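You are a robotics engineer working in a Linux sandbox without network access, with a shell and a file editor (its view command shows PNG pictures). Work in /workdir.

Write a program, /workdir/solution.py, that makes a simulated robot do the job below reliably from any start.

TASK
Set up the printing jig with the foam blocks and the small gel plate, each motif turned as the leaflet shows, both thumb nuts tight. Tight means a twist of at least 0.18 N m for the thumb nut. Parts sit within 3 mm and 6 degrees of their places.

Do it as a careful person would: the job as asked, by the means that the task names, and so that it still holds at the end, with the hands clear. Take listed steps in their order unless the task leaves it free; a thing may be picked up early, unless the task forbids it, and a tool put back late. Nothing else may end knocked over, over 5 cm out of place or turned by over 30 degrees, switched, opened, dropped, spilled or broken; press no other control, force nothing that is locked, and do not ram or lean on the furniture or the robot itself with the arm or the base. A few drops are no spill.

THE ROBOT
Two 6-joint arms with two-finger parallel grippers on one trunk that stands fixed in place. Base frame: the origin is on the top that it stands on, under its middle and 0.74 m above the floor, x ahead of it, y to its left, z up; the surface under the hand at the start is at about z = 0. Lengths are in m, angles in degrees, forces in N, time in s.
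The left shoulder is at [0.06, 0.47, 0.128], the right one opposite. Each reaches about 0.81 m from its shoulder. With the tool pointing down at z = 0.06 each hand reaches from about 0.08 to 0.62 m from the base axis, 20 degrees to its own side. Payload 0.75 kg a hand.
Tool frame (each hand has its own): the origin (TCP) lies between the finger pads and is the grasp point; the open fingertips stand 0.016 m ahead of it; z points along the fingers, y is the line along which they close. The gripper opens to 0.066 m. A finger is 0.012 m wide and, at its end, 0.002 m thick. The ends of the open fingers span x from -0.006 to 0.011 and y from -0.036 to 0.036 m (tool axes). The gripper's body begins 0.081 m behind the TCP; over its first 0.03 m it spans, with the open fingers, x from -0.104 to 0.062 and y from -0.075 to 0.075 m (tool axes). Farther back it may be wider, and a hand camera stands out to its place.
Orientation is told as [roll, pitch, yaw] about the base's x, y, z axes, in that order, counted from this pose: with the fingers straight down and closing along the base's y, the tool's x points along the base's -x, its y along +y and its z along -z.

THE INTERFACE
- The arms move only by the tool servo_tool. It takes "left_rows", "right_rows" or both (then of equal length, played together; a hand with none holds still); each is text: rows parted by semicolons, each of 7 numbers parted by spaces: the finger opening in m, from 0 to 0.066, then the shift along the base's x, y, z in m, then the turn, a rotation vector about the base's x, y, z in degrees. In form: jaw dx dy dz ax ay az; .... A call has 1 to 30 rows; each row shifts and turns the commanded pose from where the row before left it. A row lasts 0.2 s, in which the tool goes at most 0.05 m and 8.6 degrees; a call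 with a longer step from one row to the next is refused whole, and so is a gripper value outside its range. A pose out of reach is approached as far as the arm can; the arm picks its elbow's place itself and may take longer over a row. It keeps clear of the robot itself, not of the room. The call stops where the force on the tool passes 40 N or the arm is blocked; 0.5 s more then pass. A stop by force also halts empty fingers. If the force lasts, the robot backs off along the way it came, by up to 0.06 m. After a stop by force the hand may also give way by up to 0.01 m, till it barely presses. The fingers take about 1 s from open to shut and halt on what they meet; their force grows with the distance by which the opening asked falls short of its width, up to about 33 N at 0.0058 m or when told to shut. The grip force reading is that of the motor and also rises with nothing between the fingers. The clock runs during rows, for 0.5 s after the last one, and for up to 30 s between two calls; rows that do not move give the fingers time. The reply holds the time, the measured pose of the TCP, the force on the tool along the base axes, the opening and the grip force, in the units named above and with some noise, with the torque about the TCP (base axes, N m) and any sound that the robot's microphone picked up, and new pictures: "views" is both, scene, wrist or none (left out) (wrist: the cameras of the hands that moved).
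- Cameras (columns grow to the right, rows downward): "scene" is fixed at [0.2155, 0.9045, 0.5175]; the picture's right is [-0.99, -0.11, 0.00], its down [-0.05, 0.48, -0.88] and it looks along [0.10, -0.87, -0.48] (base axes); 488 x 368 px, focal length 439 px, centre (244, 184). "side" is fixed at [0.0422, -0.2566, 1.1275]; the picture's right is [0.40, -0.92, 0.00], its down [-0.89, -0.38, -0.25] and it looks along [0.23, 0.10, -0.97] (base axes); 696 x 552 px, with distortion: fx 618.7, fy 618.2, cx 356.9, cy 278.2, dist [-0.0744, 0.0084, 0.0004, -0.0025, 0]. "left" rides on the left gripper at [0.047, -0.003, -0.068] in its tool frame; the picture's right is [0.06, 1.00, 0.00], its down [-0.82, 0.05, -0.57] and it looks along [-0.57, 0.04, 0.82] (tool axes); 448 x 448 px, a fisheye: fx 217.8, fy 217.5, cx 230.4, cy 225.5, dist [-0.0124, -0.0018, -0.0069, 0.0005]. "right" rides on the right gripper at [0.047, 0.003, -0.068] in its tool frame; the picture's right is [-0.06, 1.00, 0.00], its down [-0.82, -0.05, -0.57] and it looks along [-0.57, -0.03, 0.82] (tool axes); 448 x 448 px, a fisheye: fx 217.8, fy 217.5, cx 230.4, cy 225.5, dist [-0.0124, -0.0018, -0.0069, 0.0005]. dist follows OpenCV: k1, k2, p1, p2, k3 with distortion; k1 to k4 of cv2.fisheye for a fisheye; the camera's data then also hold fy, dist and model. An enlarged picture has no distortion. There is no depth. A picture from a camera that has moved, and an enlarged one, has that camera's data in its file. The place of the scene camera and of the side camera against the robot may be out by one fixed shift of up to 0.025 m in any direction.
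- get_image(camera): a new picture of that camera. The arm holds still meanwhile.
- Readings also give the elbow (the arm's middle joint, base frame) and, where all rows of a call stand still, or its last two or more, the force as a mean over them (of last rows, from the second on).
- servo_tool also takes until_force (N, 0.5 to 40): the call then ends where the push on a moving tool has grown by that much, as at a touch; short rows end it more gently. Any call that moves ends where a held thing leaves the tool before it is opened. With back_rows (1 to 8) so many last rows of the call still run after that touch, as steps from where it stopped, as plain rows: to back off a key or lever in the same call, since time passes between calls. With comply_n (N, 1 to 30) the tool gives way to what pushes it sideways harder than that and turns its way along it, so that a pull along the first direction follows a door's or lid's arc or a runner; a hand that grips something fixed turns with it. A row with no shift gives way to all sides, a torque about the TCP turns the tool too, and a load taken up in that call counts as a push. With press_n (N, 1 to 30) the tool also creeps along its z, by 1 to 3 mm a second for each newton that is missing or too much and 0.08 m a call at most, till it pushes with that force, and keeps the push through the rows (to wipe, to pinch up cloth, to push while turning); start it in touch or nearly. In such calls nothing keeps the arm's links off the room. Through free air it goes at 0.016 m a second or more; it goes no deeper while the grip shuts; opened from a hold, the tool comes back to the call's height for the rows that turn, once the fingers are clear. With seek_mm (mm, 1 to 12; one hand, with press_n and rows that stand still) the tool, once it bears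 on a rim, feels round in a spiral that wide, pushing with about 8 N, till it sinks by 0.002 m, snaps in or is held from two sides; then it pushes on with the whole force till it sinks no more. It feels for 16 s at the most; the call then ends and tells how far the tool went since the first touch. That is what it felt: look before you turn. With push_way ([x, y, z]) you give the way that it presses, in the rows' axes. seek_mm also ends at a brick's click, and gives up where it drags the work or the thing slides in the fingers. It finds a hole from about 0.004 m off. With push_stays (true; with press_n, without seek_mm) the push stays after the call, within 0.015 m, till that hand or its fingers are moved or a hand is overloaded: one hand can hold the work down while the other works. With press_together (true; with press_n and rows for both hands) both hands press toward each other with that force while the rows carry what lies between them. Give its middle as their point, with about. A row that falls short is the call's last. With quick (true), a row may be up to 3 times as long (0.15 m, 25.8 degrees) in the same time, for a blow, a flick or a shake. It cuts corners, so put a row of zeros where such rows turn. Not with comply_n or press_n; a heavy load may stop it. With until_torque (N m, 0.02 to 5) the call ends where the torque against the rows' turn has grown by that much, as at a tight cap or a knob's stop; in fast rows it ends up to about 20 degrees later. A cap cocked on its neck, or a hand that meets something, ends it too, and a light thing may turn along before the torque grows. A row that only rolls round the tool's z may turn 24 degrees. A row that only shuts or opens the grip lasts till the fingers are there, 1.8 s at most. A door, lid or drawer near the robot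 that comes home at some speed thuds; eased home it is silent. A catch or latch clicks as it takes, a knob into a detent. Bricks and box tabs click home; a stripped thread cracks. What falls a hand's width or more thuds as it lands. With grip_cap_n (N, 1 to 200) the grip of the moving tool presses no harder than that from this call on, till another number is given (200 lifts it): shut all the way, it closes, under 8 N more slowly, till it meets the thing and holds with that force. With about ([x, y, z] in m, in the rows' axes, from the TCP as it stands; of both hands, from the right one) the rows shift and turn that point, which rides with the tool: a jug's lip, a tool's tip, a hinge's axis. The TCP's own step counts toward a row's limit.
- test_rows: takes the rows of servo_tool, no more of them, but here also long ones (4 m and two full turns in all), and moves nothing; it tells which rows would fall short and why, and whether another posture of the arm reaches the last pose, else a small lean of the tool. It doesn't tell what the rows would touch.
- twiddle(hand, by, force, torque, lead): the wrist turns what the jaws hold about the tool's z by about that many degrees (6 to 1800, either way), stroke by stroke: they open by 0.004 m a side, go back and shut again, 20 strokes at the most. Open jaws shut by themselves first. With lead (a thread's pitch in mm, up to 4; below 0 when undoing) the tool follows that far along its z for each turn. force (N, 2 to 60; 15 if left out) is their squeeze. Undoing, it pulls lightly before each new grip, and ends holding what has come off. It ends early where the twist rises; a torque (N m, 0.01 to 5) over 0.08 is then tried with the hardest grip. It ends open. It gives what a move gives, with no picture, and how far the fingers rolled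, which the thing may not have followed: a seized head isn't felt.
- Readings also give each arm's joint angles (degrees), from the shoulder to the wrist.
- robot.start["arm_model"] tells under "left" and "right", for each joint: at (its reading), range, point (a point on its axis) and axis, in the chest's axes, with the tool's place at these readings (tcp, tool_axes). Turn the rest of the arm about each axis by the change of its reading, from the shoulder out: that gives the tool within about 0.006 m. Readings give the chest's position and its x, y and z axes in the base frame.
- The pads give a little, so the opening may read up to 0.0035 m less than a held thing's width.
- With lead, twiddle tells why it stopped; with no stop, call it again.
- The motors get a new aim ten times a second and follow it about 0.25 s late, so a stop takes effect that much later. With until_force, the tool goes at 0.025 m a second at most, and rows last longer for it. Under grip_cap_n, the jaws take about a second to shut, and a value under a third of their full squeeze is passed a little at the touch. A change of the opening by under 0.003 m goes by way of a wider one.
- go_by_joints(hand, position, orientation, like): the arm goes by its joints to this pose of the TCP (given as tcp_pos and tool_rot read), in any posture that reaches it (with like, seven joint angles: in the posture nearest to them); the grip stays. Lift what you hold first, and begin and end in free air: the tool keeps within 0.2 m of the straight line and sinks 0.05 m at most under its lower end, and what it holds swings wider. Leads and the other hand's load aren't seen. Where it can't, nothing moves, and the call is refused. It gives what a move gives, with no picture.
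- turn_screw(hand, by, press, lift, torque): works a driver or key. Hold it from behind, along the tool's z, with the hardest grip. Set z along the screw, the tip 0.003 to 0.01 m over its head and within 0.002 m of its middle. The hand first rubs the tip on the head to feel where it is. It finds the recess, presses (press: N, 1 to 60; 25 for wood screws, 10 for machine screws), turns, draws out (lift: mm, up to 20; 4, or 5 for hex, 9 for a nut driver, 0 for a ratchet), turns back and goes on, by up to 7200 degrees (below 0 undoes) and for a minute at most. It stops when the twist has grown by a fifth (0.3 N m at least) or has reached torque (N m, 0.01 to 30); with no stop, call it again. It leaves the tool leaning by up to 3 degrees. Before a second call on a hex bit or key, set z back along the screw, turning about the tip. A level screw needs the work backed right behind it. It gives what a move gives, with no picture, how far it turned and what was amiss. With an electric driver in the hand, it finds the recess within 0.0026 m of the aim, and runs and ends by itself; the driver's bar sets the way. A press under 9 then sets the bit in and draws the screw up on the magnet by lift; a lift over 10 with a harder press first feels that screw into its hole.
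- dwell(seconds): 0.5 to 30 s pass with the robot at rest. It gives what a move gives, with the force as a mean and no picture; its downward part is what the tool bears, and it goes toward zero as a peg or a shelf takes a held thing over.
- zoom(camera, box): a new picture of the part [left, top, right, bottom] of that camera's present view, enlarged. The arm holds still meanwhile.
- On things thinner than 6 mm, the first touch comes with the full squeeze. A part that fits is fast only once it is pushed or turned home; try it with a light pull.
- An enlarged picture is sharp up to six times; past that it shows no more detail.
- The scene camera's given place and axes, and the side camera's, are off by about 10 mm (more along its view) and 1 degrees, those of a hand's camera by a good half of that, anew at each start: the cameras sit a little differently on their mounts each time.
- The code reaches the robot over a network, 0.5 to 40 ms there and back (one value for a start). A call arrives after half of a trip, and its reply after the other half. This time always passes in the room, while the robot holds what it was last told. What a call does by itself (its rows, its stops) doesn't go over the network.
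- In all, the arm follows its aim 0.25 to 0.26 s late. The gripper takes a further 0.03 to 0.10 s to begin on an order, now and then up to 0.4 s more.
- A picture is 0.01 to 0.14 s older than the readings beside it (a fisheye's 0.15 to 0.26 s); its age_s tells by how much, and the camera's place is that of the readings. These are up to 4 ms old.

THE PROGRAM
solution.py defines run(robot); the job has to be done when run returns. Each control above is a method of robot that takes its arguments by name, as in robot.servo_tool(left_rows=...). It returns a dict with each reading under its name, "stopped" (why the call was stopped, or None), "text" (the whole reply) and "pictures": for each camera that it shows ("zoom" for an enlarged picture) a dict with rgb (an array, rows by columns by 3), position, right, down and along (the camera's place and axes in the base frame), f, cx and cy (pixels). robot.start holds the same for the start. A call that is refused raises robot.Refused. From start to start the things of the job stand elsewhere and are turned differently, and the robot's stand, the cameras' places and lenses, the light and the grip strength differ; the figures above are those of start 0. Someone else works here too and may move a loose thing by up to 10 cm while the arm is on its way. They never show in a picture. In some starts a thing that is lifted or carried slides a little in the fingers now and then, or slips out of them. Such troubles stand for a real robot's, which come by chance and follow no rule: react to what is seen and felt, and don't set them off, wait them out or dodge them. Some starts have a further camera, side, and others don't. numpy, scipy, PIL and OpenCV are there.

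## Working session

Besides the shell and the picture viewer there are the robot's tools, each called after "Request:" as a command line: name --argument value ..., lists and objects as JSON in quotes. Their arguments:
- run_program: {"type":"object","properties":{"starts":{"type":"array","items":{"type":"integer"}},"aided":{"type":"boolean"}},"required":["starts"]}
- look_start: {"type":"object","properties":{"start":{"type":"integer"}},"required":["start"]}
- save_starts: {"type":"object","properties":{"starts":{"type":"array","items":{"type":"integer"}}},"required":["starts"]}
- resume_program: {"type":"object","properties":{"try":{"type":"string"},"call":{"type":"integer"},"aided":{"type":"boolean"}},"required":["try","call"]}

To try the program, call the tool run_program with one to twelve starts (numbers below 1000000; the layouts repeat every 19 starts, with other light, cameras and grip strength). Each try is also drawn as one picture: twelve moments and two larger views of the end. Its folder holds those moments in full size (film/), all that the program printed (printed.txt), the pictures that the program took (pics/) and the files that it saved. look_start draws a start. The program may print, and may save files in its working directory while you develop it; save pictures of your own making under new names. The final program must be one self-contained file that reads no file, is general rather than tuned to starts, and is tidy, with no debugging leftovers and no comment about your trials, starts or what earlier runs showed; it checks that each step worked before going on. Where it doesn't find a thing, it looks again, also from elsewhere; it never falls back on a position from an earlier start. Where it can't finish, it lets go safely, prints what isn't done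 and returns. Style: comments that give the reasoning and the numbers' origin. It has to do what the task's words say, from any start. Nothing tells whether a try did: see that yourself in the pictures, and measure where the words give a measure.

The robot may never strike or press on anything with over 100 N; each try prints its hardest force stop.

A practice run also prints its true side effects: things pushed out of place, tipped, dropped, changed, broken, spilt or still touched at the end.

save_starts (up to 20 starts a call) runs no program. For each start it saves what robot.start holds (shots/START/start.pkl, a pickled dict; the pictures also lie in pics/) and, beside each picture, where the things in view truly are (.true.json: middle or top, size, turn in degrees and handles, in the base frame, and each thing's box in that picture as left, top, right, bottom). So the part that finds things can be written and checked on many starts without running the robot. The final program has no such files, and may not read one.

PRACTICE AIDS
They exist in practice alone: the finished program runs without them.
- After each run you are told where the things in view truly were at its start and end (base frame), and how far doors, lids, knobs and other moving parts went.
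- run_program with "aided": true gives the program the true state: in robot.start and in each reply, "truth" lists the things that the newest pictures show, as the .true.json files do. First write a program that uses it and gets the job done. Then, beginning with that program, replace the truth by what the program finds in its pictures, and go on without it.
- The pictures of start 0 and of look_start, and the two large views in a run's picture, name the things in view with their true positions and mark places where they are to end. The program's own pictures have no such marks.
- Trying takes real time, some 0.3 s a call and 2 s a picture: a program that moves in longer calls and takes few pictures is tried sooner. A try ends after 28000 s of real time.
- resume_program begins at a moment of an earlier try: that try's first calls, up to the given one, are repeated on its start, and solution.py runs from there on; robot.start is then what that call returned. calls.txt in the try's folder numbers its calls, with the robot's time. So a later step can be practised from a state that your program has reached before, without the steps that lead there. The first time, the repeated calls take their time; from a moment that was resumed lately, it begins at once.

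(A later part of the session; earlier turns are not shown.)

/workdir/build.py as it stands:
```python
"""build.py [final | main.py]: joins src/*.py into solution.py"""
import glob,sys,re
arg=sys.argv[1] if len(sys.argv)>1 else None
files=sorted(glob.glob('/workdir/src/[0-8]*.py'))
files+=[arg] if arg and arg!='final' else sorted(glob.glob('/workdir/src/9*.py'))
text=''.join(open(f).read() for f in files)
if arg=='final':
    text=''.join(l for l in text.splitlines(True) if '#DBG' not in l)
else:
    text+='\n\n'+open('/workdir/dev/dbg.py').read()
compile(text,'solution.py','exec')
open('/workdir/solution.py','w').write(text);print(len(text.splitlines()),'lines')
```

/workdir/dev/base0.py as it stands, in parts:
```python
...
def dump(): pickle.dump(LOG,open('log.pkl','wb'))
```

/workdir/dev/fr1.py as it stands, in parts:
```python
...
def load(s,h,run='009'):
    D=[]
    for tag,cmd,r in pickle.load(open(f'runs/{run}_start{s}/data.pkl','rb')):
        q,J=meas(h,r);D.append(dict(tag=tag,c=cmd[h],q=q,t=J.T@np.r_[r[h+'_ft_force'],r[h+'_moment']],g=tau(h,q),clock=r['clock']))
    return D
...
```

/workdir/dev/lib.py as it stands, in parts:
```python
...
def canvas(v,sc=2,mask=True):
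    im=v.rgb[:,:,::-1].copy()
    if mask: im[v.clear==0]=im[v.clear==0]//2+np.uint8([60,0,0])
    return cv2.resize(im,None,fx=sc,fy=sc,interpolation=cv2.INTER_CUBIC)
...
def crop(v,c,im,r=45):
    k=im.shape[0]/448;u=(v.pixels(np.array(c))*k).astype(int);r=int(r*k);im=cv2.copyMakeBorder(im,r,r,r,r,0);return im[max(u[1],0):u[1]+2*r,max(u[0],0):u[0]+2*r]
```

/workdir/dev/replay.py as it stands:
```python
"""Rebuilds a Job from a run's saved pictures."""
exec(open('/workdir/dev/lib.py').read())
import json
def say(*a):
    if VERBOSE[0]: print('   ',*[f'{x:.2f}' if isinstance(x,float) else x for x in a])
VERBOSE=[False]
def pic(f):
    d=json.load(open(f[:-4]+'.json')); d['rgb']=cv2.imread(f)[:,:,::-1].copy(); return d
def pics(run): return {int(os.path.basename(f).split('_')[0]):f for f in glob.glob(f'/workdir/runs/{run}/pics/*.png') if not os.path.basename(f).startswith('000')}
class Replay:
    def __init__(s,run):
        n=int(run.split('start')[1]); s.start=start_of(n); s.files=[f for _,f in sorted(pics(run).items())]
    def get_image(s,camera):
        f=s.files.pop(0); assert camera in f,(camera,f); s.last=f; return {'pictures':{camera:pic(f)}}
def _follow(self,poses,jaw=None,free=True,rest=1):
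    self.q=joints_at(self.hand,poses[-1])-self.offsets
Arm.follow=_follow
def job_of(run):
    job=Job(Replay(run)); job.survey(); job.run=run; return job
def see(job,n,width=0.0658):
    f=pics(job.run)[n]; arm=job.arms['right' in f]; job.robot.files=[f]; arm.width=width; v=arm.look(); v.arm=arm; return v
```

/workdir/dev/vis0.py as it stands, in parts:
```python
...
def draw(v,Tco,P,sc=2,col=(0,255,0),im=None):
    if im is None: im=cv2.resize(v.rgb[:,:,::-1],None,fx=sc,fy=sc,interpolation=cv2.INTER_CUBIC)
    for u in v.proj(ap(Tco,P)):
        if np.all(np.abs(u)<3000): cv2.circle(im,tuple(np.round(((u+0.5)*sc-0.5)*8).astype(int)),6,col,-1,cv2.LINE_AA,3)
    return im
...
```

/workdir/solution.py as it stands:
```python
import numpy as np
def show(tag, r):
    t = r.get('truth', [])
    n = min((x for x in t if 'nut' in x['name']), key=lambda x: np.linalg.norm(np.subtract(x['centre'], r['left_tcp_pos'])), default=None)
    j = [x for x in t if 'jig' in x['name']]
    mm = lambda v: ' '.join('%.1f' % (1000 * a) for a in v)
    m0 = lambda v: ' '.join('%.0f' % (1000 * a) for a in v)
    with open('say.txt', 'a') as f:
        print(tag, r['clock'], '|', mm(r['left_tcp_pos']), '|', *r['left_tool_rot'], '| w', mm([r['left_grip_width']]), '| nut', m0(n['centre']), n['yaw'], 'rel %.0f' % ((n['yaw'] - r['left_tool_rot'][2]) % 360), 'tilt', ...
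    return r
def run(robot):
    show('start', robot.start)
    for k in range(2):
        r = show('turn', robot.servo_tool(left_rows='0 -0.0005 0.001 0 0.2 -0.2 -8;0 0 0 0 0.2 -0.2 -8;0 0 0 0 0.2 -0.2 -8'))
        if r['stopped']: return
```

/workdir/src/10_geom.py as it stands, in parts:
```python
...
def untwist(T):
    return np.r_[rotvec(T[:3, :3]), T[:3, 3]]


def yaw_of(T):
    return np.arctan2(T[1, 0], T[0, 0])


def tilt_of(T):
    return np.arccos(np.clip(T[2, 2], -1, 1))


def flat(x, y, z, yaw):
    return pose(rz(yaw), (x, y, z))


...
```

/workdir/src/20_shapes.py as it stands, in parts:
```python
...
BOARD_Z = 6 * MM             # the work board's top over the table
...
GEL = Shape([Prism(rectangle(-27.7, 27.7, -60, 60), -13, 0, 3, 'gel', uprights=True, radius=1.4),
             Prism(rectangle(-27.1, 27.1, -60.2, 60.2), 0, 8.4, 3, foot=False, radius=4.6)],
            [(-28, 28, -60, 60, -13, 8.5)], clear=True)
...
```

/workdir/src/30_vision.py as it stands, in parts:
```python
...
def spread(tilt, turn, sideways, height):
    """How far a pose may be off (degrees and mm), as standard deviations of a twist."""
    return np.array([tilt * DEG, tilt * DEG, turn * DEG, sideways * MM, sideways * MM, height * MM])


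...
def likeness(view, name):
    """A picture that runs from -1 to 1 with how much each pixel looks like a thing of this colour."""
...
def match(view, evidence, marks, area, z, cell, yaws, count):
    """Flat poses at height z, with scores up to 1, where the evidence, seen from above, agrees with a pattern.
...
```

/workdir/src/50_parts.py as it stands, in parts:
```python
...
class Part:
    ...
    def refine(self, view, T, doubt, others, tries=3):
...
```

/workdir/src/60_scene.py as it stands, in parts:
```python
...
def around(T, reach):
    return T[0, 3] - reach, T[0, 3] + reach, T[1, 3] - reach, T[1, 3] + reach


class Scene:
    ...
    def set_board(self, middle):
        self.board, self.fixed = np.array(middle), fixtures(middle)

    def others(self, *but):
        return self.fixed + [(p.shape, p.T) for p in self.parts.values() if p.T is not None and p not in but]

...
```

```bash
cd /workdir && cat src/40_arm.py; sed -n 95,189p src/20_shapes.py
```

```text
# ---------------------------------------------------------------- the arms
# Link lengths and joint ranges are those of robot.start['arm_model']. Angles are counted as the right arm reads them.

SHOULDER = {'left': np.array([0.06, 0.47, 0.128]), 'right': np.array([0.06, -0.47, 0.128])}
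UPPER_ARM, FOREARM, HAND = np.array([0.0596, 0, 0.3]), 0.3, 0.2
# Just short of the stops and of a straight wrist. With the elbow at 27 degrees, only 6 mm of reach are left.
LOWEST = np.array([-173, -102, 27, -173, 3, -173]) * DEG
HIGHEST = np.array([173, 68, 176, 173, 124.5, 173]) * DEG
SPARE = np.array([3, 3, 5, 3, 2.5, 5]) * DEG  # what plans leave of these ranges, for corrections
DOWN = np.diag([-1.0, 1, -1])  # the tool's axes when it points down, at no yaw
OPEN = 0.066
# Where the cameras are meant to sit on the hands.
MOUNT = {'left': twist(np.r_[np.array([-28.09, -26.42, 83.55]) * DEG, np.array([47.04, -2.83, -68.5]) * MM]),
         'right': twist(np.r_[np.array([-26.88, -28.5, 90.13]) * DEG, np.array([47.07, 2.8, -68.45]) * MM])}


def chain(hand, q):
    """The elbow's place and the tool's pose at these joint angles."""
    R = rz(q[0]) @ ry(q[1])
    elbow = SHOULDER[hand] + R @ UPPER_ARM
    R = R @ ry(q[2])
    wrist = elbow + FOREARM * R[:, 2]
    R = R @ rz(q[3]) @ ry(q[4]) @ rz(q[5])
    return elbow, pose(R, wrist + HAND * R[:, 2])


def tool_at(hand, q):
    return chain(hand, q)[1]


def joints_at(hand, T):
    """The joint angles, elbow up, for a tool pose; for one out of reach the elbow is straight."""
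    wrist = T[:3, 3] - HAND * T[:3, 2] - SHOULDER[hand]
    upper = np.linalg.norm(UPPER_ARM)
    kink = np.arctan2(UPPER_ARM[0], UPPER_ARM[2])
    bend = np.arccos(np.clip((wrist @ wrist - upper ** 2 - FOREARM ** 2) / (2 * upper * FOREARM), -1, 1))
    swing = np.arctan2(wrist[1], wrist[0])
    lean = (np.arctan2(np.hypot(wrist[0], wrist[1]), wrist[2])
            - np.arctan2(FOREARM * np.sin(bend), upper + FOREARM * np.cos(bend)))
    M = (rz(swing) @ ry(lean + bend)).T @ T[:3, :3]
    return np.array([swing, lean - kink, bend + kink, np.arctan2(M[1, 2], M[0, 2]),
                     np.arccos(np.clip(M[2, 2], -1, 1)), np.arctan2(M[2, 1], -M[2, 0])])


def sag_and_play(hand, q):
    """By how much each joint hangs beyond its command, and by how much friction makes it trail.

    Both were fitted to the readings of free moves; they grow with the torque of the arm's weight."""
    def energy(q):
        elbow, T = chain(hand, q)
        return 9.81 * (0.775 * elbow[2] + 0.375 * apply(T, (0, 0, -HAND))[2] + 0.9 * apply(T, (-0.01, 0, -0.12))[2])
    level = energy(q)
    weight = np.array([0] + [(level - energy(q + 1e-5 * e)) / 1e-5 for e in np.eye(6)[1:5]] + [0])
    sag = weight * (0, 0.14, 0, 0.7, 0.5, 0) + (0, 0, 0.53, 0, 0, 0)
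    play = np.array([0.28, 0.16 + 0.08 * abs(weight[1]), 0.33, 0.1, 0.08, 0.26])
    return sag * DEG, play * DEG


def way_between(A, B, long_way=False):
    """The way from one tool pose to another, as a function of its share. The TCP goes straight, and the
    tool turns about the vertical, so that a thing that is level in the hand at both ends stays level."""
    _, _, z, w = Rotation.from_matrix(B[:3, :3] @ A[:3, :3].T).as_quat()
    turn = wrap(2 * np.arctan2(z, w))
    if long_way:
        turn -= np.copysign(2 * np.pi, turn)
    lean = np.r_[rotvec(rz(-turn) @ B[:3, :3] @ A[:3, :3].T), 0, 0, 0]

    def at(s):
        return pose(rz(s * turn) @ twist(s * lean)[:3, :3] @ A[:3, :3], A[:3, 3] + s * (B[:3, 3] - A[:3, 3]))
    return at, np.linalg.norm(B[:3, 3] - A[:3, 3]), np.hypot(turn, np.linalg.norm(lean))


def told_eye(picture):
    """The camera's pose as the readings have it; this dates the arm's pose to the picture."""
    axes = np.array([picture['right'], picture['down'], picture['along']]).T
    return pose(Rotation.from_matrix(axes).as_matrix(), picture['position'])


class Arm:
    """One arm with its camera. Poses are true ones: the joints' and the camera's errors are taken out."""

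    def __init__(self, robot, hand):
        self.robot, self.hand = robot, hand
        self.offsets, self.mount, self.white = np.zeros(6), MOUNT[hand], np.ones(3)
        self.note(robot.start)
        self.told_mount = inv(self.tool) @ told_eye(robot.start['pictures'][hand])
        # Rows are steps of a commanded pose that is never told; it is estimated, and corrected after each free move.
        self.command, self.unsure = self.standstill(), True
        self.jaw = float(np.clip(self.width, 0, OPEN))
        self.roll_torques = [0.09] * 3  # readings while turning nuts, begun with the wrist's usual friction

    def note(self, reply):
        R = Rotation.from_euler('xyz', reply[self.hand + '_tool_rot'], degrees=True).as_matrix() @ DOWN
        self.q = joints_at(self.hand, pose(R, reply[self.hand + '_tcp_pos']))
        self.width = reply[self.hand + '_grip_width']
        self.roll_torque = -R[:, 2] @ reply[self.hand + '_moment']  # with which the hand twists what it holds
        return reply

    @property
    def tool(self):
        return tool_at(self.hand, self.q + self.offsets)

    def reaches(self, T):
        q = joints_at(self.hand, T) - self.offsets
        return bool((q > LOWEST + SPARE).all() and (q < HIGHEST - SPARE).all())

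    def over(self, T, height):
        """The pose that far over T, or as near to that as the arm reaches."""
        return next((P for P in (raised(T, h) for h in np.linspace(height, 0, 9)) if self.reaches(P)), T)

    def way(self, A, B, pace=30 * MM):
        """Poses, one a row, that ease from A to B within the joints' ranges; None if there are none."""
        for long_way in (False, True):
            at, length, angle = way_between(A, B, long_way)
            # A row may turn 8.6 degrees; the eased middle is a quarter faster than the mean.
            rows = int(np.ceil(1.25 * max(length / pace, angle / (7.8 * DEG))))
            speed = np.minimum(np.minimum(np.arange(1, rows + 1), np.arange(rows, 0, -1)), max(1, rows // 5))
            poses = [at(s) for s in np.cumsum(speed) / max(speed.sum(), 1)] or [B]
            q = np.array([joints_at(self.hand, T) - self.offsets for T in [A] + poses])
            low, high = np.minimum(LOWEST, q[0] - DEG), np.maximum(HIGHEST, q[0] + DEG)
            if (q > low).all() and (q < high).all() and np.abs(np.diff(q, axis=0)).max() < 30 * DEG:
                return poses
        return None

    def vantages(self, point, distance, roll, lean, tilt):
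        """Poses in reach whose camera has the point in the clear part of its picture, that far beyond the TCP.

        The tool is rolled, leans sideways, and tilts outward by as near to tilt as it can (all in degrees)."""
        outward = np.arctan2(*(point - SHOULDER[self.hand])[1::-1])
        for angle in sorted(range(-40, 70, 5), key=lambda a: abs(a - tilt)):
            R = rz(outward) @ ry(-angle * DEG) @ rx(lean * DEG) @ DOWN @ rz(roll * DEG)
            T = pose(R, point - R @ (0.015, 0, distance))
            if self.reaches(T) and joints_at(self.hand, T)[2] > 40 * DEG:
                yield T

    def play(self, commands, jaws, **options):
        """Send commanded poses and finger openings as rows."""
        rows = []
        for T, jaw in zip(commands, jaws):
            step = np.r_[T[:3, 3] - self.command[:3, 3], rotvec(T[:3, :3] @ self.command[:3, :3].T) / DEG]
            parts = int(max(np.linalg.norm(step[:3]) / 0.049, np.linalg.norm(step[3:]) / 8.5)) + 1
            rows += [' '.join(f'{v:.5f}' for v in np.r_[jaw, step / parts])] * parts
            self.command, self.jaw = T, jaw
        for first in range(0, len(rows), 30):
            text = '; '.join(rows[first:first + 30])
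            reply = self.note(self.robot.servo_tool(**{self.hand + '_rows': text}, **options))
            log('rows', self.hand, len(rows), self.command, self.tool, self.width, reply['stopped'])  #DBG
            [say('HEARD', line) for line in reply['text'].splitlines() if 'sound' in line or 'hear' in line]  #DBG
            trouble = reply['stopped'] or 'out of reach' in reply['text'] and f'the {self.hand} arm fell short'
            if trouble:
                say('STOPPED', trouble)  #DBG
                self.command, self.unsure = self.standstill(), True  # the robot has moved the command by itself
                raise Setback(trouble)

    def standstill(self):
        """The command in the middle of each joint's play: under it the arm neither creeps nor pushes."""
        self.side = np.zeros(6)
        return tool_at(self.hand, self.q - sag_and_play(self.hand, self.q)[0])

    def follow(self, poses, jaw=None, free=True, rest=1):
        """Lead the tool through the poses. Each joint's command leads by its play, the way it is to move.

        free says that the hand touches nothing at the end, so what it misses by is an error of the command."""
        commands, q = [], self.q
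        for T in poses:
            before, q = q, joints_at(self.hand, T) - self.offsets
            self.side = np.clip(self.side + (q - before) / (0.1 * DEG), -1, 1)
            sag, play = sag_and_play(self.hand, q)
            commands.append(tool_at(self.hand, q - sag + play * self.side))
        commands += commands[-1:] * rest
        self.play(commands, [self.jaw if jaw is None else jaw] * len(commands))
        if free:
            # Most of a miss is the arm's tremor of about 0.8 mm, which passes; so only a part is taken as error.
            gain = 0.9 if self.unsure else 0.4
            self.command = tool_at(self.hand, joints_at(self.hand, self.command) + gain * (self.q - q))
            self.unsure = False

    def go(self, *stops, pace=30 * MM, **options):
        """Go straight from stop to stop."""
        poses = []
        for A, B in zip((self.tool,) + stops, stops):
            way = self.way(A, B, pace)
            if way is None:
                raise Setback(f'the {self.hand} arm has no way to {np.round(B[:3, 3], 3)}')
            poses += way
        self.follow(poses, **options)

    def settle(self, T, within, point):
        """Close in till a point that rides with the tool is that close to its place at T. Returns the last aim.

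        The joints with the least play do most of it; those with much would stick and then jump."""
        place = apply(T, point)
        for _ in range(3):
            q, here = self.q + self.offsets, apply(self.tool, point)
            if np.linalg.norm(place - here) < within:
                break
            say('  settle', (here - place) / MM)  #DBG
            levers = np.array([apply(tool_at(self.hand, q + 1e-5 * e), point) - here for e in np.eye(6)]) / 1e-5
            reluctance = np.diag(0.05 + 0.25 * sag_and_play(self.hand, q)[1] / DEG) ** 2
            T = tool_at(self.hand, q + np.linalg.solve(levers @ levers.T + reluctance, levers @ (place - here)))
            self.follow([T])
        return T

    def grip(self, jaw, **options):
        self.play([self.standstill()] * 3, [self.jaw, jaw, jaw], **options)

    def view(self, picture):
        view = View(picture, self.tool @ self.mount, self.white)
        for part in both_fingers(FINGER, self.width) + both_fingers(CARRIAGE, self.width):
            view.cover(apply(self.tool, part), 2)
        return view

    def look(self):
        picture = self.picture = self.robot.get_image(camera=self.hand)['pictures'][self.hand]
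        q0 = self.q  #DBG
        self.q = joints_at(self.hand, told_eye(picture) @ inv(self.told_mount))
        log('drift', untwist(inv(tool_at(self.hand, q0)) @ tool_at(self.hand, self.q)))  #DBG
        log('picture', self.hand, picture, self.q, self.width, self.offsets, self.mount, self.white)  #DBG
        return self.view(picture)

    def find_mount(self, picture):
        """Find where the camera sits on the hand, from where the fingers show in its picture."""
        view = View(picture, np.eye(4), self.white)
        found = fit_around(view, Fingers(self.width), inv(MOUNT[self.hand]), spread(1, 1, 6, 6), 8, tries=16)
        self.mount = inv(found.T)
        return found.share

    def hides(self, P, eye, grown):
        """Which of the points this part, grown by so much, hides from eye (all in its frame)."""
        ray = (eye - P)[:, None]
        ray = np.where(np.abs(ray) < 1e-9, 1e-9, ray)
        a = (self.boxes[:, :, 0] - grown - P[:, None]) / ray
        b = (self.boxes[:, :, 1] + grown - P[:, None]) / ray
        enter, leave = np.minimum(a, b).max(2), np.maximum(a, b).min(2)
        return ((enter < leave) & (leave > 0) & (enter < 1)).any(1)

    def distance(self, P):
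        """Distance of points (in its frame) from the part; negative inside it."""
        d = np.maximum(self.boxes[:, :, 0] - P[:, None], P[:, None] - self.boxes[:, :, 1])
        return (np.linalg.norm(np.maximum(d, 0), axis=2) + np.minimum(d.max(2), 0)).min(1)

    def points(self, step=12 * MM):
        """A grid of points over the part's boxes."""
        return np.vstack([grid(box, step) for box in self.boxes])


def grid(box, step):
    axes = [np.linspace(a, b, int(np.ceil((b - a) / step)) + 1) for a, b in box]
    return np.stack(np.meshgrid(*axes), -1).reshape(-1, 3)


BOARD_Z = 6 * MM             # the work board's top over the table
JIG_Z = BOARD_Z + 22 * MM    # the jig's top
BIG = (-94.8, 1.75, -71.35, 49.4)
SMALL = (30.15, 86.85, -71.35, 49.4)
STUDS = ((-80, 72), (80, 72))
STUD_TOP = 16 * MM
BLOCK_TOP = 12.5 * MM        # the seated blocks' motifs
PLATE = 8 * MM               # the frame's thickness

JIG = Shape(
    [Prism(rectangle(-110, 110, -91, 91), -15, 0, 6, creases=True)]
    + [Prism(rectangle(*p), -9, 0, 4, hole=True, creases=True) for p in (BIG, SMALL)],
    [(-110, 110, -91, 91, -22, -9), (-110, 110, -91, BIG[2], -9, 0), (-110, 110, BIG[3], 91, -9, 0),
     (-110, BIG[0], -91, 91, -9, 0), (BIG[1], SMALL[0], -91, 91, -9, 0), (SMALL[1], 110, -91, 91, -9, 0)]
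    + [(x - 3, x + 3, y - 3, y + 3, 0, 16) for x, y in STUDS])
JIG_OUTLINE = Shape([Prism(rectangle(-110, 110, -91, 91), -15, 0, 6, 'wood')], [(-110, 110, -91, 91, -15, 0)])

# The frame's origin is in the middle of its plate's top face; its windows are 2 mm wider than the pockets.
WINDOWS = ((-97.0, 3.6, -73.5, 51.4), (28.0, 88.9, -73.5, 51.4))
FRAME_BOXES = [(-110, 110, -91, -73.5, -8, 0), (-110, 110, 51.4, 91, -8, 0), (-110, -97, -91, 91, -8, 0),
               (3.6, 28, -91, 91, -8, 0), (88.9, 110, -91, 91, -8, 0), (-35, 35, 63, 77, 0, 18)]
FRAME = Shape(
    [Prism(rectangle(-110, 110, -91, 91), -8, 0, 5, creases=True),
     Prism(rectangle(-35, 35, 63, 77), 0, 18, 4, 'frame', reverse=True, radius=0.5)]
    + [Prism(rectangle(*w), -8, 0, 5, hole=True, creases=True) for w in WINDOWS]
    + [Prism(circle(x, y, 3.55, 10), -8, 0, 4, hole=True, creases=True, foot=False) for x, y in STUDS], FRAME_BOXES)
FRAME_OUTLINE = Shape(
    [Prism(rectangle(-110, 110, -91, 91), -8, 0, 6, 'frame')]
    + [Prism(rectangle(*w), -8, 0, 6, 'frame', reverse=True, hole=True) for w in WINDOWS], FRAME_BOXES)

# The motifs, upright as on the leaflet: black on house and boat, else white.
# A block's origin is in the middle of its coloured sheet.
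MOTIFS = {
    'heart': [mirrored([(0, -14.3), (12.8, 0.4), (14.0, 2.6), (14.3, 4.9), (13.2, 9.0), (11.4, 10.7), (9.5, 11.9),
                        (6.8, 12.2), (4.1, 11.5), (1.2, 9.1), (0, 6.9)])],
    'tree': [mirrored([(0, -15.1), (3.1, -15.1), (3.1, -9.1), (14.1, -9.1), (5.2, 2.0), (9.2, 2.0), (0, 15.2)])],
    'house': [mirrored([(0, -4.1), (2.7, -4.1), (2.7, -14.2), (10.3, -14.2), (10.3, 1.1), (15.2, 1.1), (0, 15.2)])],
    'fish': [turned(mirrored([(0, -15.2), (9.1, -15.2), (2.6, -7.1), (6.9, -2.3), (8.1, 0.7), (8.6, 4.9), (8.0, 7.7),
                              (6.5, 10.9), (4.1, 13.6), (0, 16.1)]))],
    'moon': [turned(mirrored([(0, -12.5), (4.7, -11.7), (8.8, -9.7), (11.6, -6.8), (13.5, -3.8), (14.5, 0), (14.6, 3.9),
                              (13.8, 6.8), (12.0, 10.5), (10.4, 6.3), (8.7, 3.3), (5.1, 0.3), (0, -0.8)]))],
    'boat': [[(-9.2, -13.8), (9.2, -13.8), (15.1, -5.9), (-15.1, -5.9)], [(-8.0, -3.9), (11.0, -3.9), (-8.0, 15.1)]],
}
BLOCKS = {name: Shape([Prism(rectangle(-19.4, 19.4, -19.4, 19.4), -1.8, 0, 2.5, name)]
                      + [Prism(m, 0, 2, 2.5, 'dark', reverse=name not in ('house', 'boat')) for m in motif],
                      [(-20, 20, -20, 20, -20, 0)])
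          for name, motif in MOTIFS.items()}
# On its side or its face, a block shows its wooden body and the rim of its sheet.
TUMBLED_BLOCKS = {name: Shape([Prism(rectangle(-19.6, 19.6, -19.6, 19.6), -19.7, -2, 2.5, creases=True, uprights=True),
                               Prism(rectangle(-19.4, 19.4, -19.4, 19.4), -1.8, 0, 3.5, name)],
                              [(-20, 20, -20, 20, -20, 0)])
                  for name in BLOCKS}

# The bar's origin is in the middle of its top; the gel plate's is on its green carrier, under the clear gel.
BAR = Shape([Prism(rectangle(-7.55, 7.55, -59, 59), -20, 0, 2.5, 'soot', uprights=True, radius=1.5)],
            [(-8, 8, -59, 59, -20, 0)])
GEL = Shape([Prism(rectangle(-27.7, 27.7, -60, 60), -13, 0, 3, 'gel', uprights=True, radius=1.4),
             Prism(rectangle(-27.1, 27.1, -60.2, 60.2), 0, 8.4, 3, foot=False, radius=4.6)],
            [(-28, 28, -60, 60, -13, 8.5)], clear=True)

# The nut's origin is in the middle of its knob's top; the brass collar is below the knob.
NUTS = ('nut', 'other nut')
NUT = Shape([Prism(circle(0, 0, 12.6), -10, 0, 2.5, 'soot', uprights=True),
             Prism(circle(0, 0, 3.2, 12), -16, 0, 2.5, hole=True, creases=True, foot=False),
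             Prism(circle(0, 0, 6.5, 16), -16, -10, 2.5, 'brass', uprights=True)],
            [(-12, 12, -7, 7, -10, 0), (-7, 7, -12, 12, -10, 0), (-10, 10, -10, 10, -10, 0), (-5, 5, -5, 5, -16, -10)])

# The part of a stud that stands out of the frame, seen from the origin of its seated nut.
STUD = Shape([Prism(circle(0, 0, 3, 20), -16, -8, 1, 'frame', reverse=True, foot=False, uprights=True, radius=0.8)],
             [(-2, 2, -2, 2, -16, -8)])
```

```bash
cd /workdir && python3 build.py final && python3 dev/lint.py; cat > dev/r1.py <<'E'
exec(open('/workdir/dev/replay.py').read())
t=time.time()
VERBOSE[0]=True
job=job_of('047_start126')
print(time.time()-t, job.robot.last)
pickle.dump(([ (a.offsets,a.mount,a.white) for a in job.arms],job.scene.board,{n:p.T for n,p in job.scene.parts.items()}),open('/workdir/dev/c126.pkl','wb'))
E
python3 dev/r1.py; cat runs/047_start126/pics/196_*.json
```

```text
2026 lines
undefined []
unused names ['_', 'cues']
unused defs ['__init__']
unused attrs []
local unused edges {'eye'}
long []
497                    else -np.log(view.light / 0.42 + 0.01) / 0.5)
513     marks are the pattern's outlines (mm), each with the evidence due in it; later ones cover earlier ones."""
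907         light = np.log(view.sample(view.light, uv, cv2.INTER_LINEAR) + 0.05)
triple blank 0 lines 2026
    calibrated left 7 1.71 [ 0.    0.3   0.01  4.41 -0.   -3.08] [258.02  19.17  28.02] 8.43
    calibrated right 14 1.81 [ 0.56  0.12 -0.44 -1.12  1.52 -2.1 ] [243.67  11.81  27.88] 6.95
    board [422.   4.]
    spot frame 5 [ 174.62 -251.35   13.5 ] -141 0 0.30
    spot heart 4 [338.31 227.98  26.15] 85 2 0.49
    spot tree 1 [223.32 372.72  26.83] 74 2 0.54
    spot house 2 [190.42 288.93  21.43] -166 2 0.37
    spot fish 3 [156.82 225.03  26.37] 126 1 0.53
    spot moon 2 [388.98 484.19  23.46] 5 8 0.50
    spot boat 1 [294.45 481.14  24.38] 58 10 0.48
    spot gel 3 [379.74 338.63  26.96] 101 2 0.28
    spot bar 8 [353.53 149.47  27.9 ] 92 6 0.48
    spot nut 6 [ 472.1  -410.93   22.3 ] 0 1 0.56
    spot other nut 3 [ 450.05 -271.93   20.91] 0 0 0.53
48.05671811103821 /workdir/runs/047_start126/pics/063_right.png
{"position": [0.4253, 0.3521, 0.1403], "right": [0.2603, -0.9645, 0.0465], "down": [-0.7518, -0.1721, 0.6365], "along": [-0.6058, -0.2007, -0.7699], "f": 217.8, "cx": 230.4, "cy": 225.5, "fy": 217.5, "dist": [-0.0124, -0.0018, -0.0069, 0.0005], "model": "fisheye", "age_s": 0.184}
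```

```bash
cd /workdir && cat >> dev/replay.py <<'E'
def cached(run):
    f=f'/workdir/dev/cache_{run}.pkl'
    if not os.path.exists(f):
        job=job_of(run); pickle.dump(([(a.offsets,a.mount,a.white) for a in job.arms],job.scene.board,{n:p.T for n,p in job.scene.parts.items()}),open(f,'wb'))
    A,b,P=pickle.load(open(f,'rb')); job=Job(Replay(run)); job.run=run
    for a,x in zip(job.arms,A): a.offsets,a.mount,a.white=x
    job.scene.set_board(b)
    for n,T in P.items(): job.scene.parts[n].T=T
    return job
E
cp dev/c126.pkl dev/cache_047_start126.pkl
cat > dev/r2.py <<'E'
exec(open('/workdir/dev/replay.py').read())
job=cached('047_start126'); sc=job.scene; gel=sc.parts['gel']
for n in (*BLOCKS,'bar'): sc.parts[n].T=None
ims=[]
for n in (196,197,198,199,200,201):
    v=see(job,n); o=sc.others(gel)
    f=gel.refine(v,gel.T,spread(4,3,3,3),o)
    c=match(v,likeness(v,'gel'),gel.marks,around(gel.T,0.13),BOARD_Z-gel.shape.low[2],gel.cell,np.arange(35)*np.pi/35,2)
    print(n,f.seen,round(f.share,2),f.T[:3,3]/MM,round(yaw_of(f.T)/DEG),round(tilt_of(f.T)/DEG),gel.whole,[(round(float(s),2),T[:2,3]/MM,round(yaw_of(T)/DEG)) for s,T in c])
    for s,T in c[:1]:
        g=gel.refine(v,T@gel.postures[0],spread(5,4,4,4),o); print('   ',g.seen,round(g.share,2),g.T[:3,3]/MM,round(yaw_of(g.T)/DEG),round(tilt_of(g.T)/DEG))
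    if n in (196,199,201):
        im=canvas(v,1,False); ims+= [im, draw(im.copy(),v,gel.shape,f.T), cv2.cvtColor(np.uint8(np.clip(cv2.blur(v.chroma@GREEN,(3,3))*100+100,0,255)),cv2.COLOR_GRAY2BGR)]
cv2.imwrite('dev/s.png',np.vstack([np.hstack(ims[i:i+3]) for i in (0,3,6)]))
print([a.white for a in job.arms])
E
python3 dev/r2.py; grep -h -A12 'small gel' shots/126/pics/*left*.true.json shots/126/pics/*scene*.true.json| head -30 | tr -d ' \n' | cut -c1-600
```

```text
196 232 0.46 [379.77 335.76  21.48] 101 9 200 [(0.89, array([378.74, 334.63]), 98), (0.31, array([312.74, 328.63]), 93)]
    232 0.48 [381.37 334.56  17.12] 100 10
{"time_s":0.0,"things":[{"name":"printingjig","centre":[0.249,0.011,0.025],"size":[0.22,0.182,0.038],"yaw":7.0,"tilt":0,"foot_top_z":[0.006,0.044],"box":[-5,18,136,176]},{"name":"pinkheartblock","centre":[0.341,0.226,0.017],"size":[0.04,0.04,0.022],"yaw":85.0,"tilt":0,"foot_top_z":[0.006,0.028],"box":[131,126,158,155]},{"name":"greentreeblock","centre":[0.225,0.37,0.017],"size":[0.04,0.04,0.022],"yaw":75.0,"tilt":0,"foot_top_z":[0.006,0.028],"box":[217,67,249,95]},{"name":"yellowhouseblock","centre":[0.192,0.287,0.017],"size":[0.04,0.04,0.022],"yaw":-166.0,"tilt":0,"foot_top_z":[0.006,0.028],"Traceback (most recent call last):
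  File "/workdir/dev/r2.py", line 6, in <module>
    v=see(job,n); o=sc.others(gel)
  File "<string>", line 21, in see
KeyError: 197
```

View /workdir/dev/s.png

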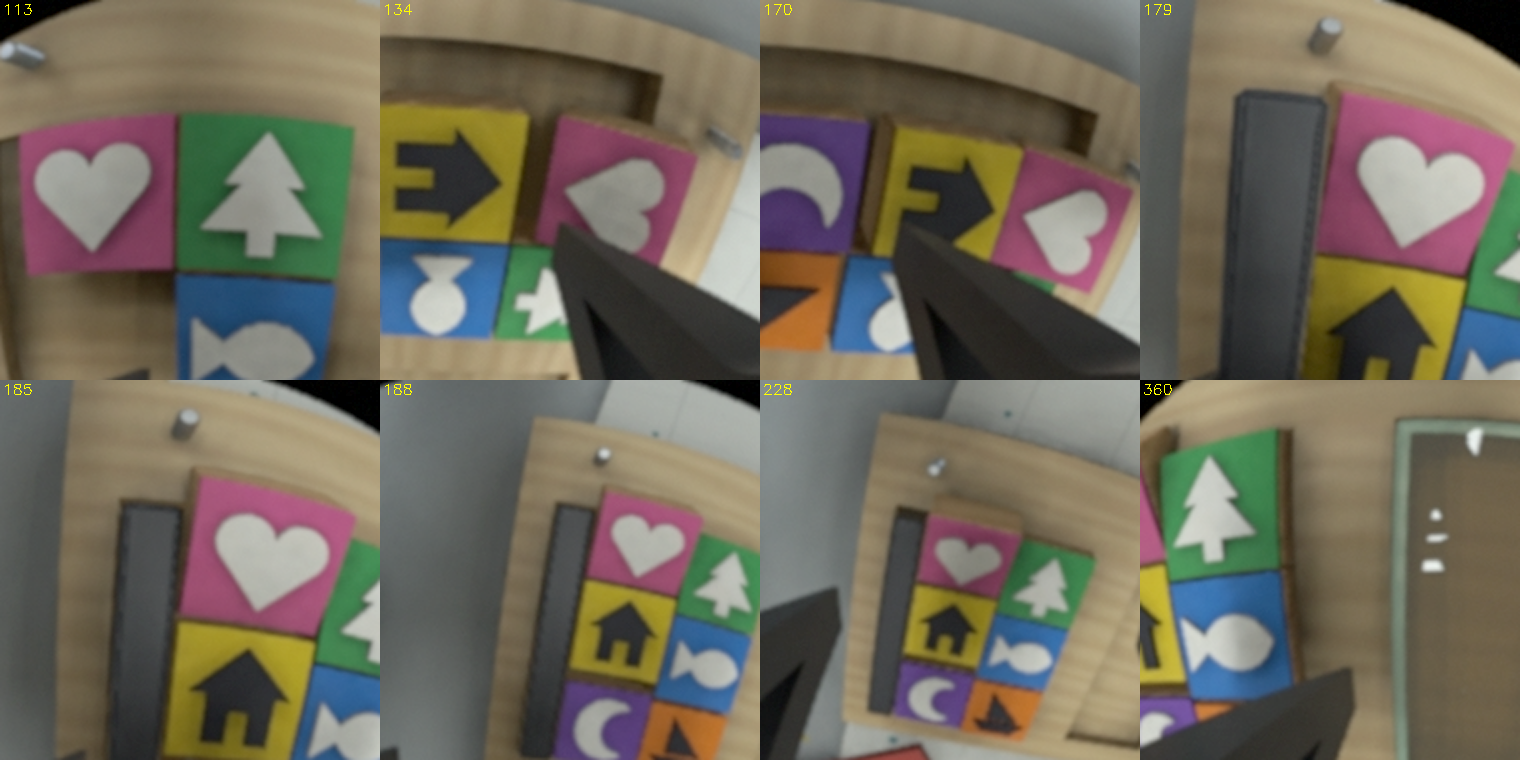

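```bash
cd /workdir && ls runs/047_start126/pics/*.png | sed 's/.*\///;s/.png//' | tr '\n' ' '; sed -i 's/(196,197,198,199,200,201)/(196,199,201,208)/' dev/r2.py; python3 dev/r2.py; python3 -c "
import json,glob
for t in json.load(open(glob.glob('shots/126/pics/*scene*.true.json')[0]))['things']:
    if 'gel' in t['name']: print(t)"
```

```text
000_left 000_right 000_scene 000_side 004_left 006_left 009_left 012_left 014_left 017_left 020_left 022_left 025_left 027_left 030_left 032_left 036_right 039_right 041_right 044_right 047_right 049_right 052_right 054_right 057_right 059_right 063_right 067_left 073_left 081_left 084_left 090_left 097_left 100_left 106_left 113_left 116_left 123_left 134_left 140_left 146_left 154_left 157_left 162_left 170_left 173_left 179_left 185_left 188_left 196_left 199_left 201_left 204_left 208_left 210_left 212_left 216_left 218_left 220_left 222_left 224_left 226_left 228_left 230_left 235_right 237_right 239_right 241_right 243_right 245_right 249_left 251_left 253_left 255_left 257_left 259_left 261_left 266_right 268_right 270_right 272_right 277_left 279_left 281_left 284_left 286_left 288_left 291_left 293_left 295_left 297_left 299_left 303_right 305_right 308_right 310_right 312_right 314_right 317_left 319_left 321_left 323_left 325_left 327_left 330_left 334_right 336_right 338_right 340_right 345_left 350_left 360_left 370_right 375_right 387_right 389_right 400_right 402_right 414_right 426_right 430_right 436_right 442_left 447_left 474_left 498_left 522_left 548_left 571_left 595_left 618_left 622_right 630_right 632_right 634_right 636_right 638_right 640_right 642_right 644_right 666_left 691_left 715_left 739_left 763_left 790_left 813_left 815_left 821_right 835_right 196 232 0.46 [379.77 335.76  21.48] 101 9 200 [(0.89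, array([378.74, 334.63]), 98), (0.31, array([312.74, 328.63]), 93)]
    232 0.48 [381.37 334.56  17.12] 100 10
199 232 0.58 [379.25 334.96  24.45] 101 1 200 [(0.86, array([378.74, 337.63]), 93), (0.29, array([444.74, 340.63]), 87)]
    232 0.56 [377.01 334.86  18.12] 100 10
201 232 0.55 [379.25 336.51  21.23] 101 3 200 [(0.87, array([378.74, 334.63]), 98), (0.32, array([441.74, 355.63]), 113)]
    232 0.64 [377.65 335.92  16.3 ] 101 4
208 232 0.48 [379.31 335.18  19.13] 102 2 200 [(0.87, array([378.74, 334.63]), 98), (0.28, array([312.74, 328.63]), 93)]
    232 0.48 [379.93 334.81  17.9 ] 101 2
[array([1.  , 1.03, 0.97]), array([1.09, 1.  , 0.92])]
{'name': 'small gel plate', 'centre': [0.38, 0.335, 0.017], 'size': [0.056, 0.12, 0.022], 'yaw': -78.0, 'tilt': 0, 'foot_top_z': [0.006, 0.028], 'box': [105, 263, 178, 301]}
```

View /workdir/dev/s.png

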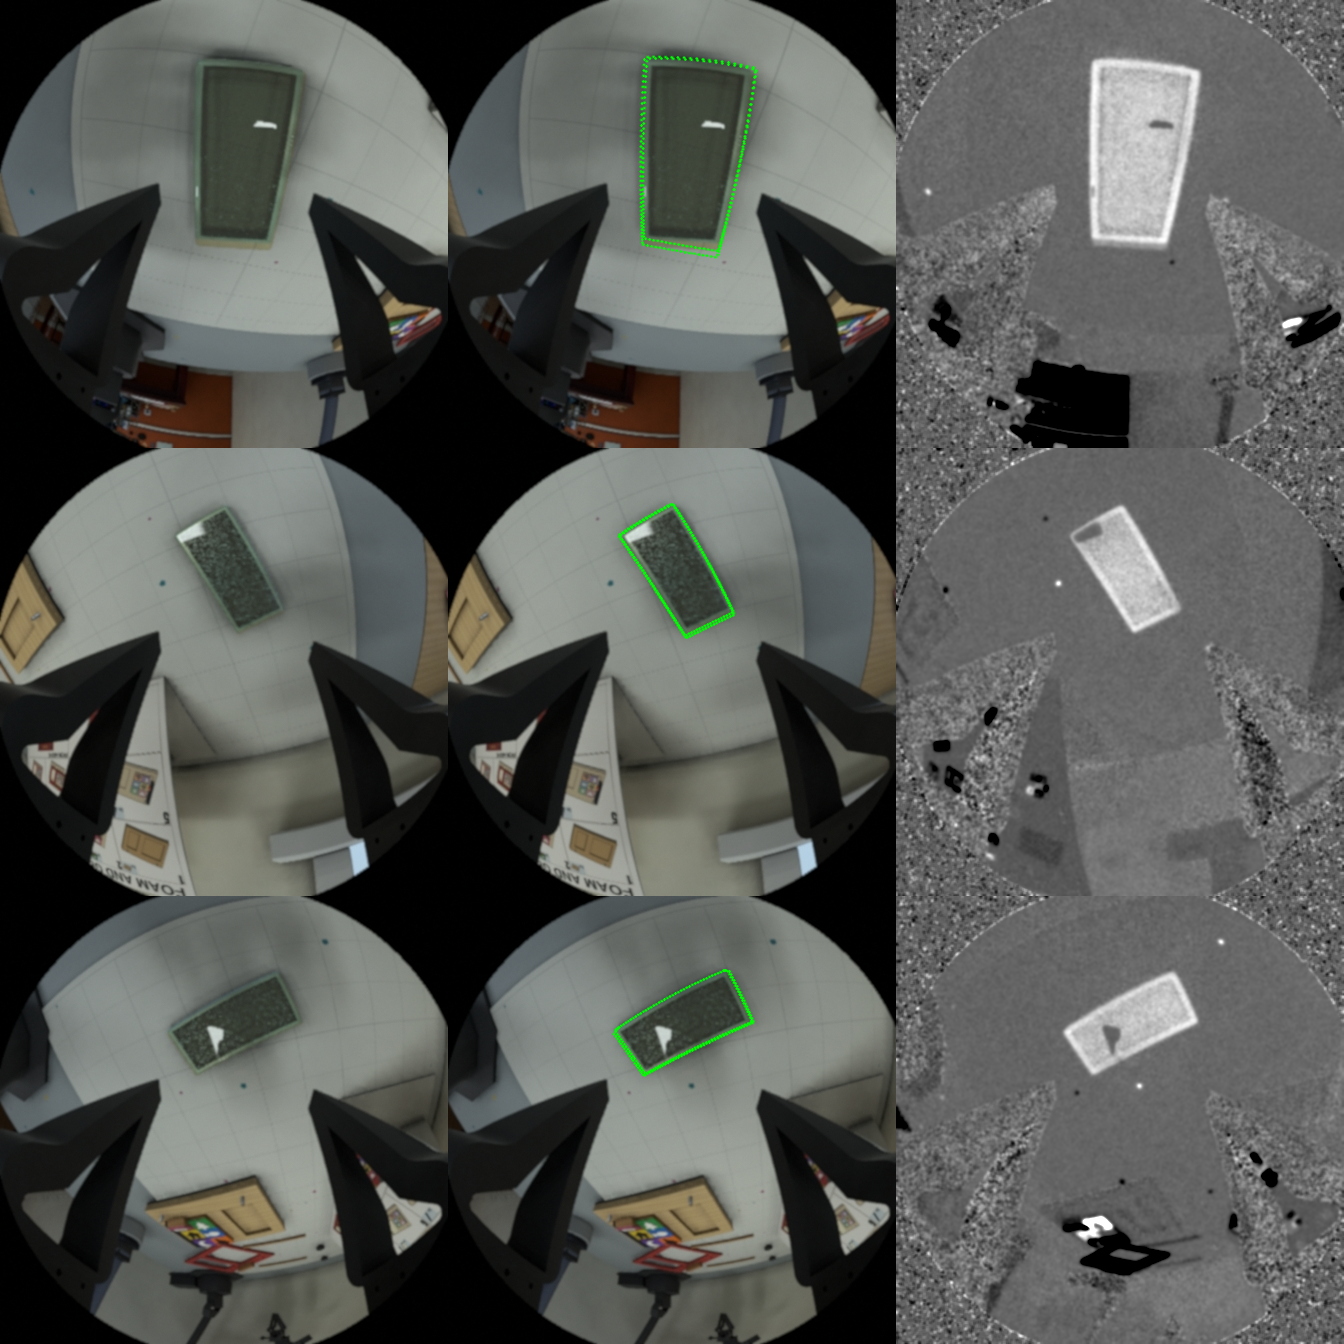

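```bash
cd /workdir && cat > dev/r3.py <<'E'
exec(open('/workdir/dev/replay.py').read())
job=cached('047_start126'); sc=job.scene; gel=sc.parts['gel']
T=flat(.380,.335,BOARD_Z+13*MM,102*DEG)
ims=[]
for n in (196,345):
    v=see(job,n)
    f=fit(v,GEL,T,spread(1,2,2,1),2)
    print(f.share,untwist(inv(T)@f.T)/([DEG]*3+[MM]*3))
    im=canvas(v,3,False)
    ims+=[crop(v,T[:3,3],i,130)[:,170:-170] for i in (im,draw(im.copy(),v,GEL,f.T))]
cv2.imwrite('dev/s.png',np.hstack(ims))
E
python3 dev/r3.py; sed -n 25,94p src/20_shapes.py
```

```text
0.4245077636404714 [ 0.57  0.16 -1.23 -0.23 -0.27  0.  ]
0.5024053985428667 [-0.34  0.71 -0.55  0.06  0.87 -0.01]
    """An upright prism, or a hole of that form, as the edges that a camera would see of it.

    Without creases only its silhouette counts; radius is the rounding of its edges. cue names a
    quality of colour (see View.cue) that is greater inside the outline, or outside it if reverse."""

    def __init__(self, corners, bottom, top, step, cue=None, reverse=False, hole=False, creases=False,
                 foot=True, uprights=False, radius=0.0):
        self.corners = np.array(corners, float) * MM
        self.cue, self.sense = cue, -1 if reverse else 1
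        self.bottom, self.top, self.radius = bottom * MM, top * MM, radius * MM
        self.hole, self.creases, self.foot, self.uprights = hole, creases, foot, uprights
        sides = np.roll(self.corners, -1, 0) - self.corners
        counts = np.maximum(1, np.round(np.linalg.norm(sides, axis=1) / (step * MM))).astype(int)
        self.side = np.repeat(np.arange(len(sides)), counts)
        share = np.concatenate([(np.arange(n) + 0.5) / n for n in counts])
        self.xy = self.corners[self.side] + share[:, None] * sides[self.side]
        self.along = np.c_[unit(sides), np.zeros(len(sides))]
        self.normal = np.cross(self.along, UP) * (-1 if hole else 1)
        n = max(2, round((top - bottom) / step))
        self.levels = self.bottom + (self.top - self.bottom) * (np.arange(n) + 0.5) / n

    def moved(self, by):
        new = copy.copy(self)
        new.corners, new.xy = self.corners + by[:2], self.xy + by[:2]
        new.bottom, new.top, new.levels = self.bottom + by[2], self.top + by[2], self.levels + by[2]
        return new

    def edges(self, eye):
        """Points on the edges seen from eye, the edges' directions, and directions out of the outline."""
        facing = ((eye[:2] - self.corners) * self.normal[:, :2]).sum(1) > 0
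        rows = []
        for z, way, cap_seen in ((self.top, 1, eye[2] > self.top), (self.bottom, -1, eye[2] < self.bottom)):
            use = ((facing | cap_seen) if self.creases else (facing != cap_seen))[self.side]
            P = np.c_[self.xy, np.full(len(self.xy), z)]
            if way < 0:
                use &= self.foot
                if self.hole:  # the floor's edge shows only through the opening
                    at_rim = P + (eye - P) * (self.top - z) / max(eye[2] - z, MM)
                    use &= ((at_rim[:, :2] > self.corners.min(0)) & (at_rim[:, :2] < self.corners.max(0))).all(1)
            rows.append(np.c_[P, self.along[self.side], self.normal[self.side] + way * UP][use])
        if self.uprights:
            for i in np.flatnonzero(facing != np.roll(facing, 1)):
                out = self.normal[i] + self.normal[i - 1]
                rows.append([np.r_[self.corners[i], z, UP, out] for z in self.levels])
        P, D, out = np.split(np.vstack(rows), 3, axis=1)
        if self.radius:
            across = unit(np.cross(D, eye - P))
            P = P + self.radius * (across * np.sign((across * out).sum(1, keepdims=True)) - out)
        return P, D, out * (-1 if self.hole else 1)


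class Shape:
    """A part: prisms for its edges, and boxes (x0, x1, y0, y1, z0, z1) for its bulk."""

    def __init__(self, prisms, boxes, clear=False):
        self.prisms, self.cues, self.clear = prisms, [(p.cue, p.sense) for p in prisms], clear
        self.boxes = np.array(boxes, float).reshape(-1, 3, 2) * MM
        self.low, self.high = self.boxes[:, :, 0].min(0), self.boxes[:, :, 1].max(0)

    def joined(self, other, at):
        return Shape(self.prisms + [p.moved(at) for p in other.prisms],
                     np.vstack([self.boxes, other.boxes + at[:, None]]) / MM)

    def edges(self, eye):
        """As Prism.edges, for all that the part doesn't hide itself, with each point's prism."""
        found = [p.edges(eye) for p in self.prisms]
        P, D, out = (np.vstack(a) for a in zip(*found))
        owner = np.repeat(np.arange(len(found)), [len(f[0]) for f in found])
        keep = self.clear | ~self.hides(P, eye, -1.2 * MM)
        return P[keep], D[keep], out[keep], owner[keep]
```

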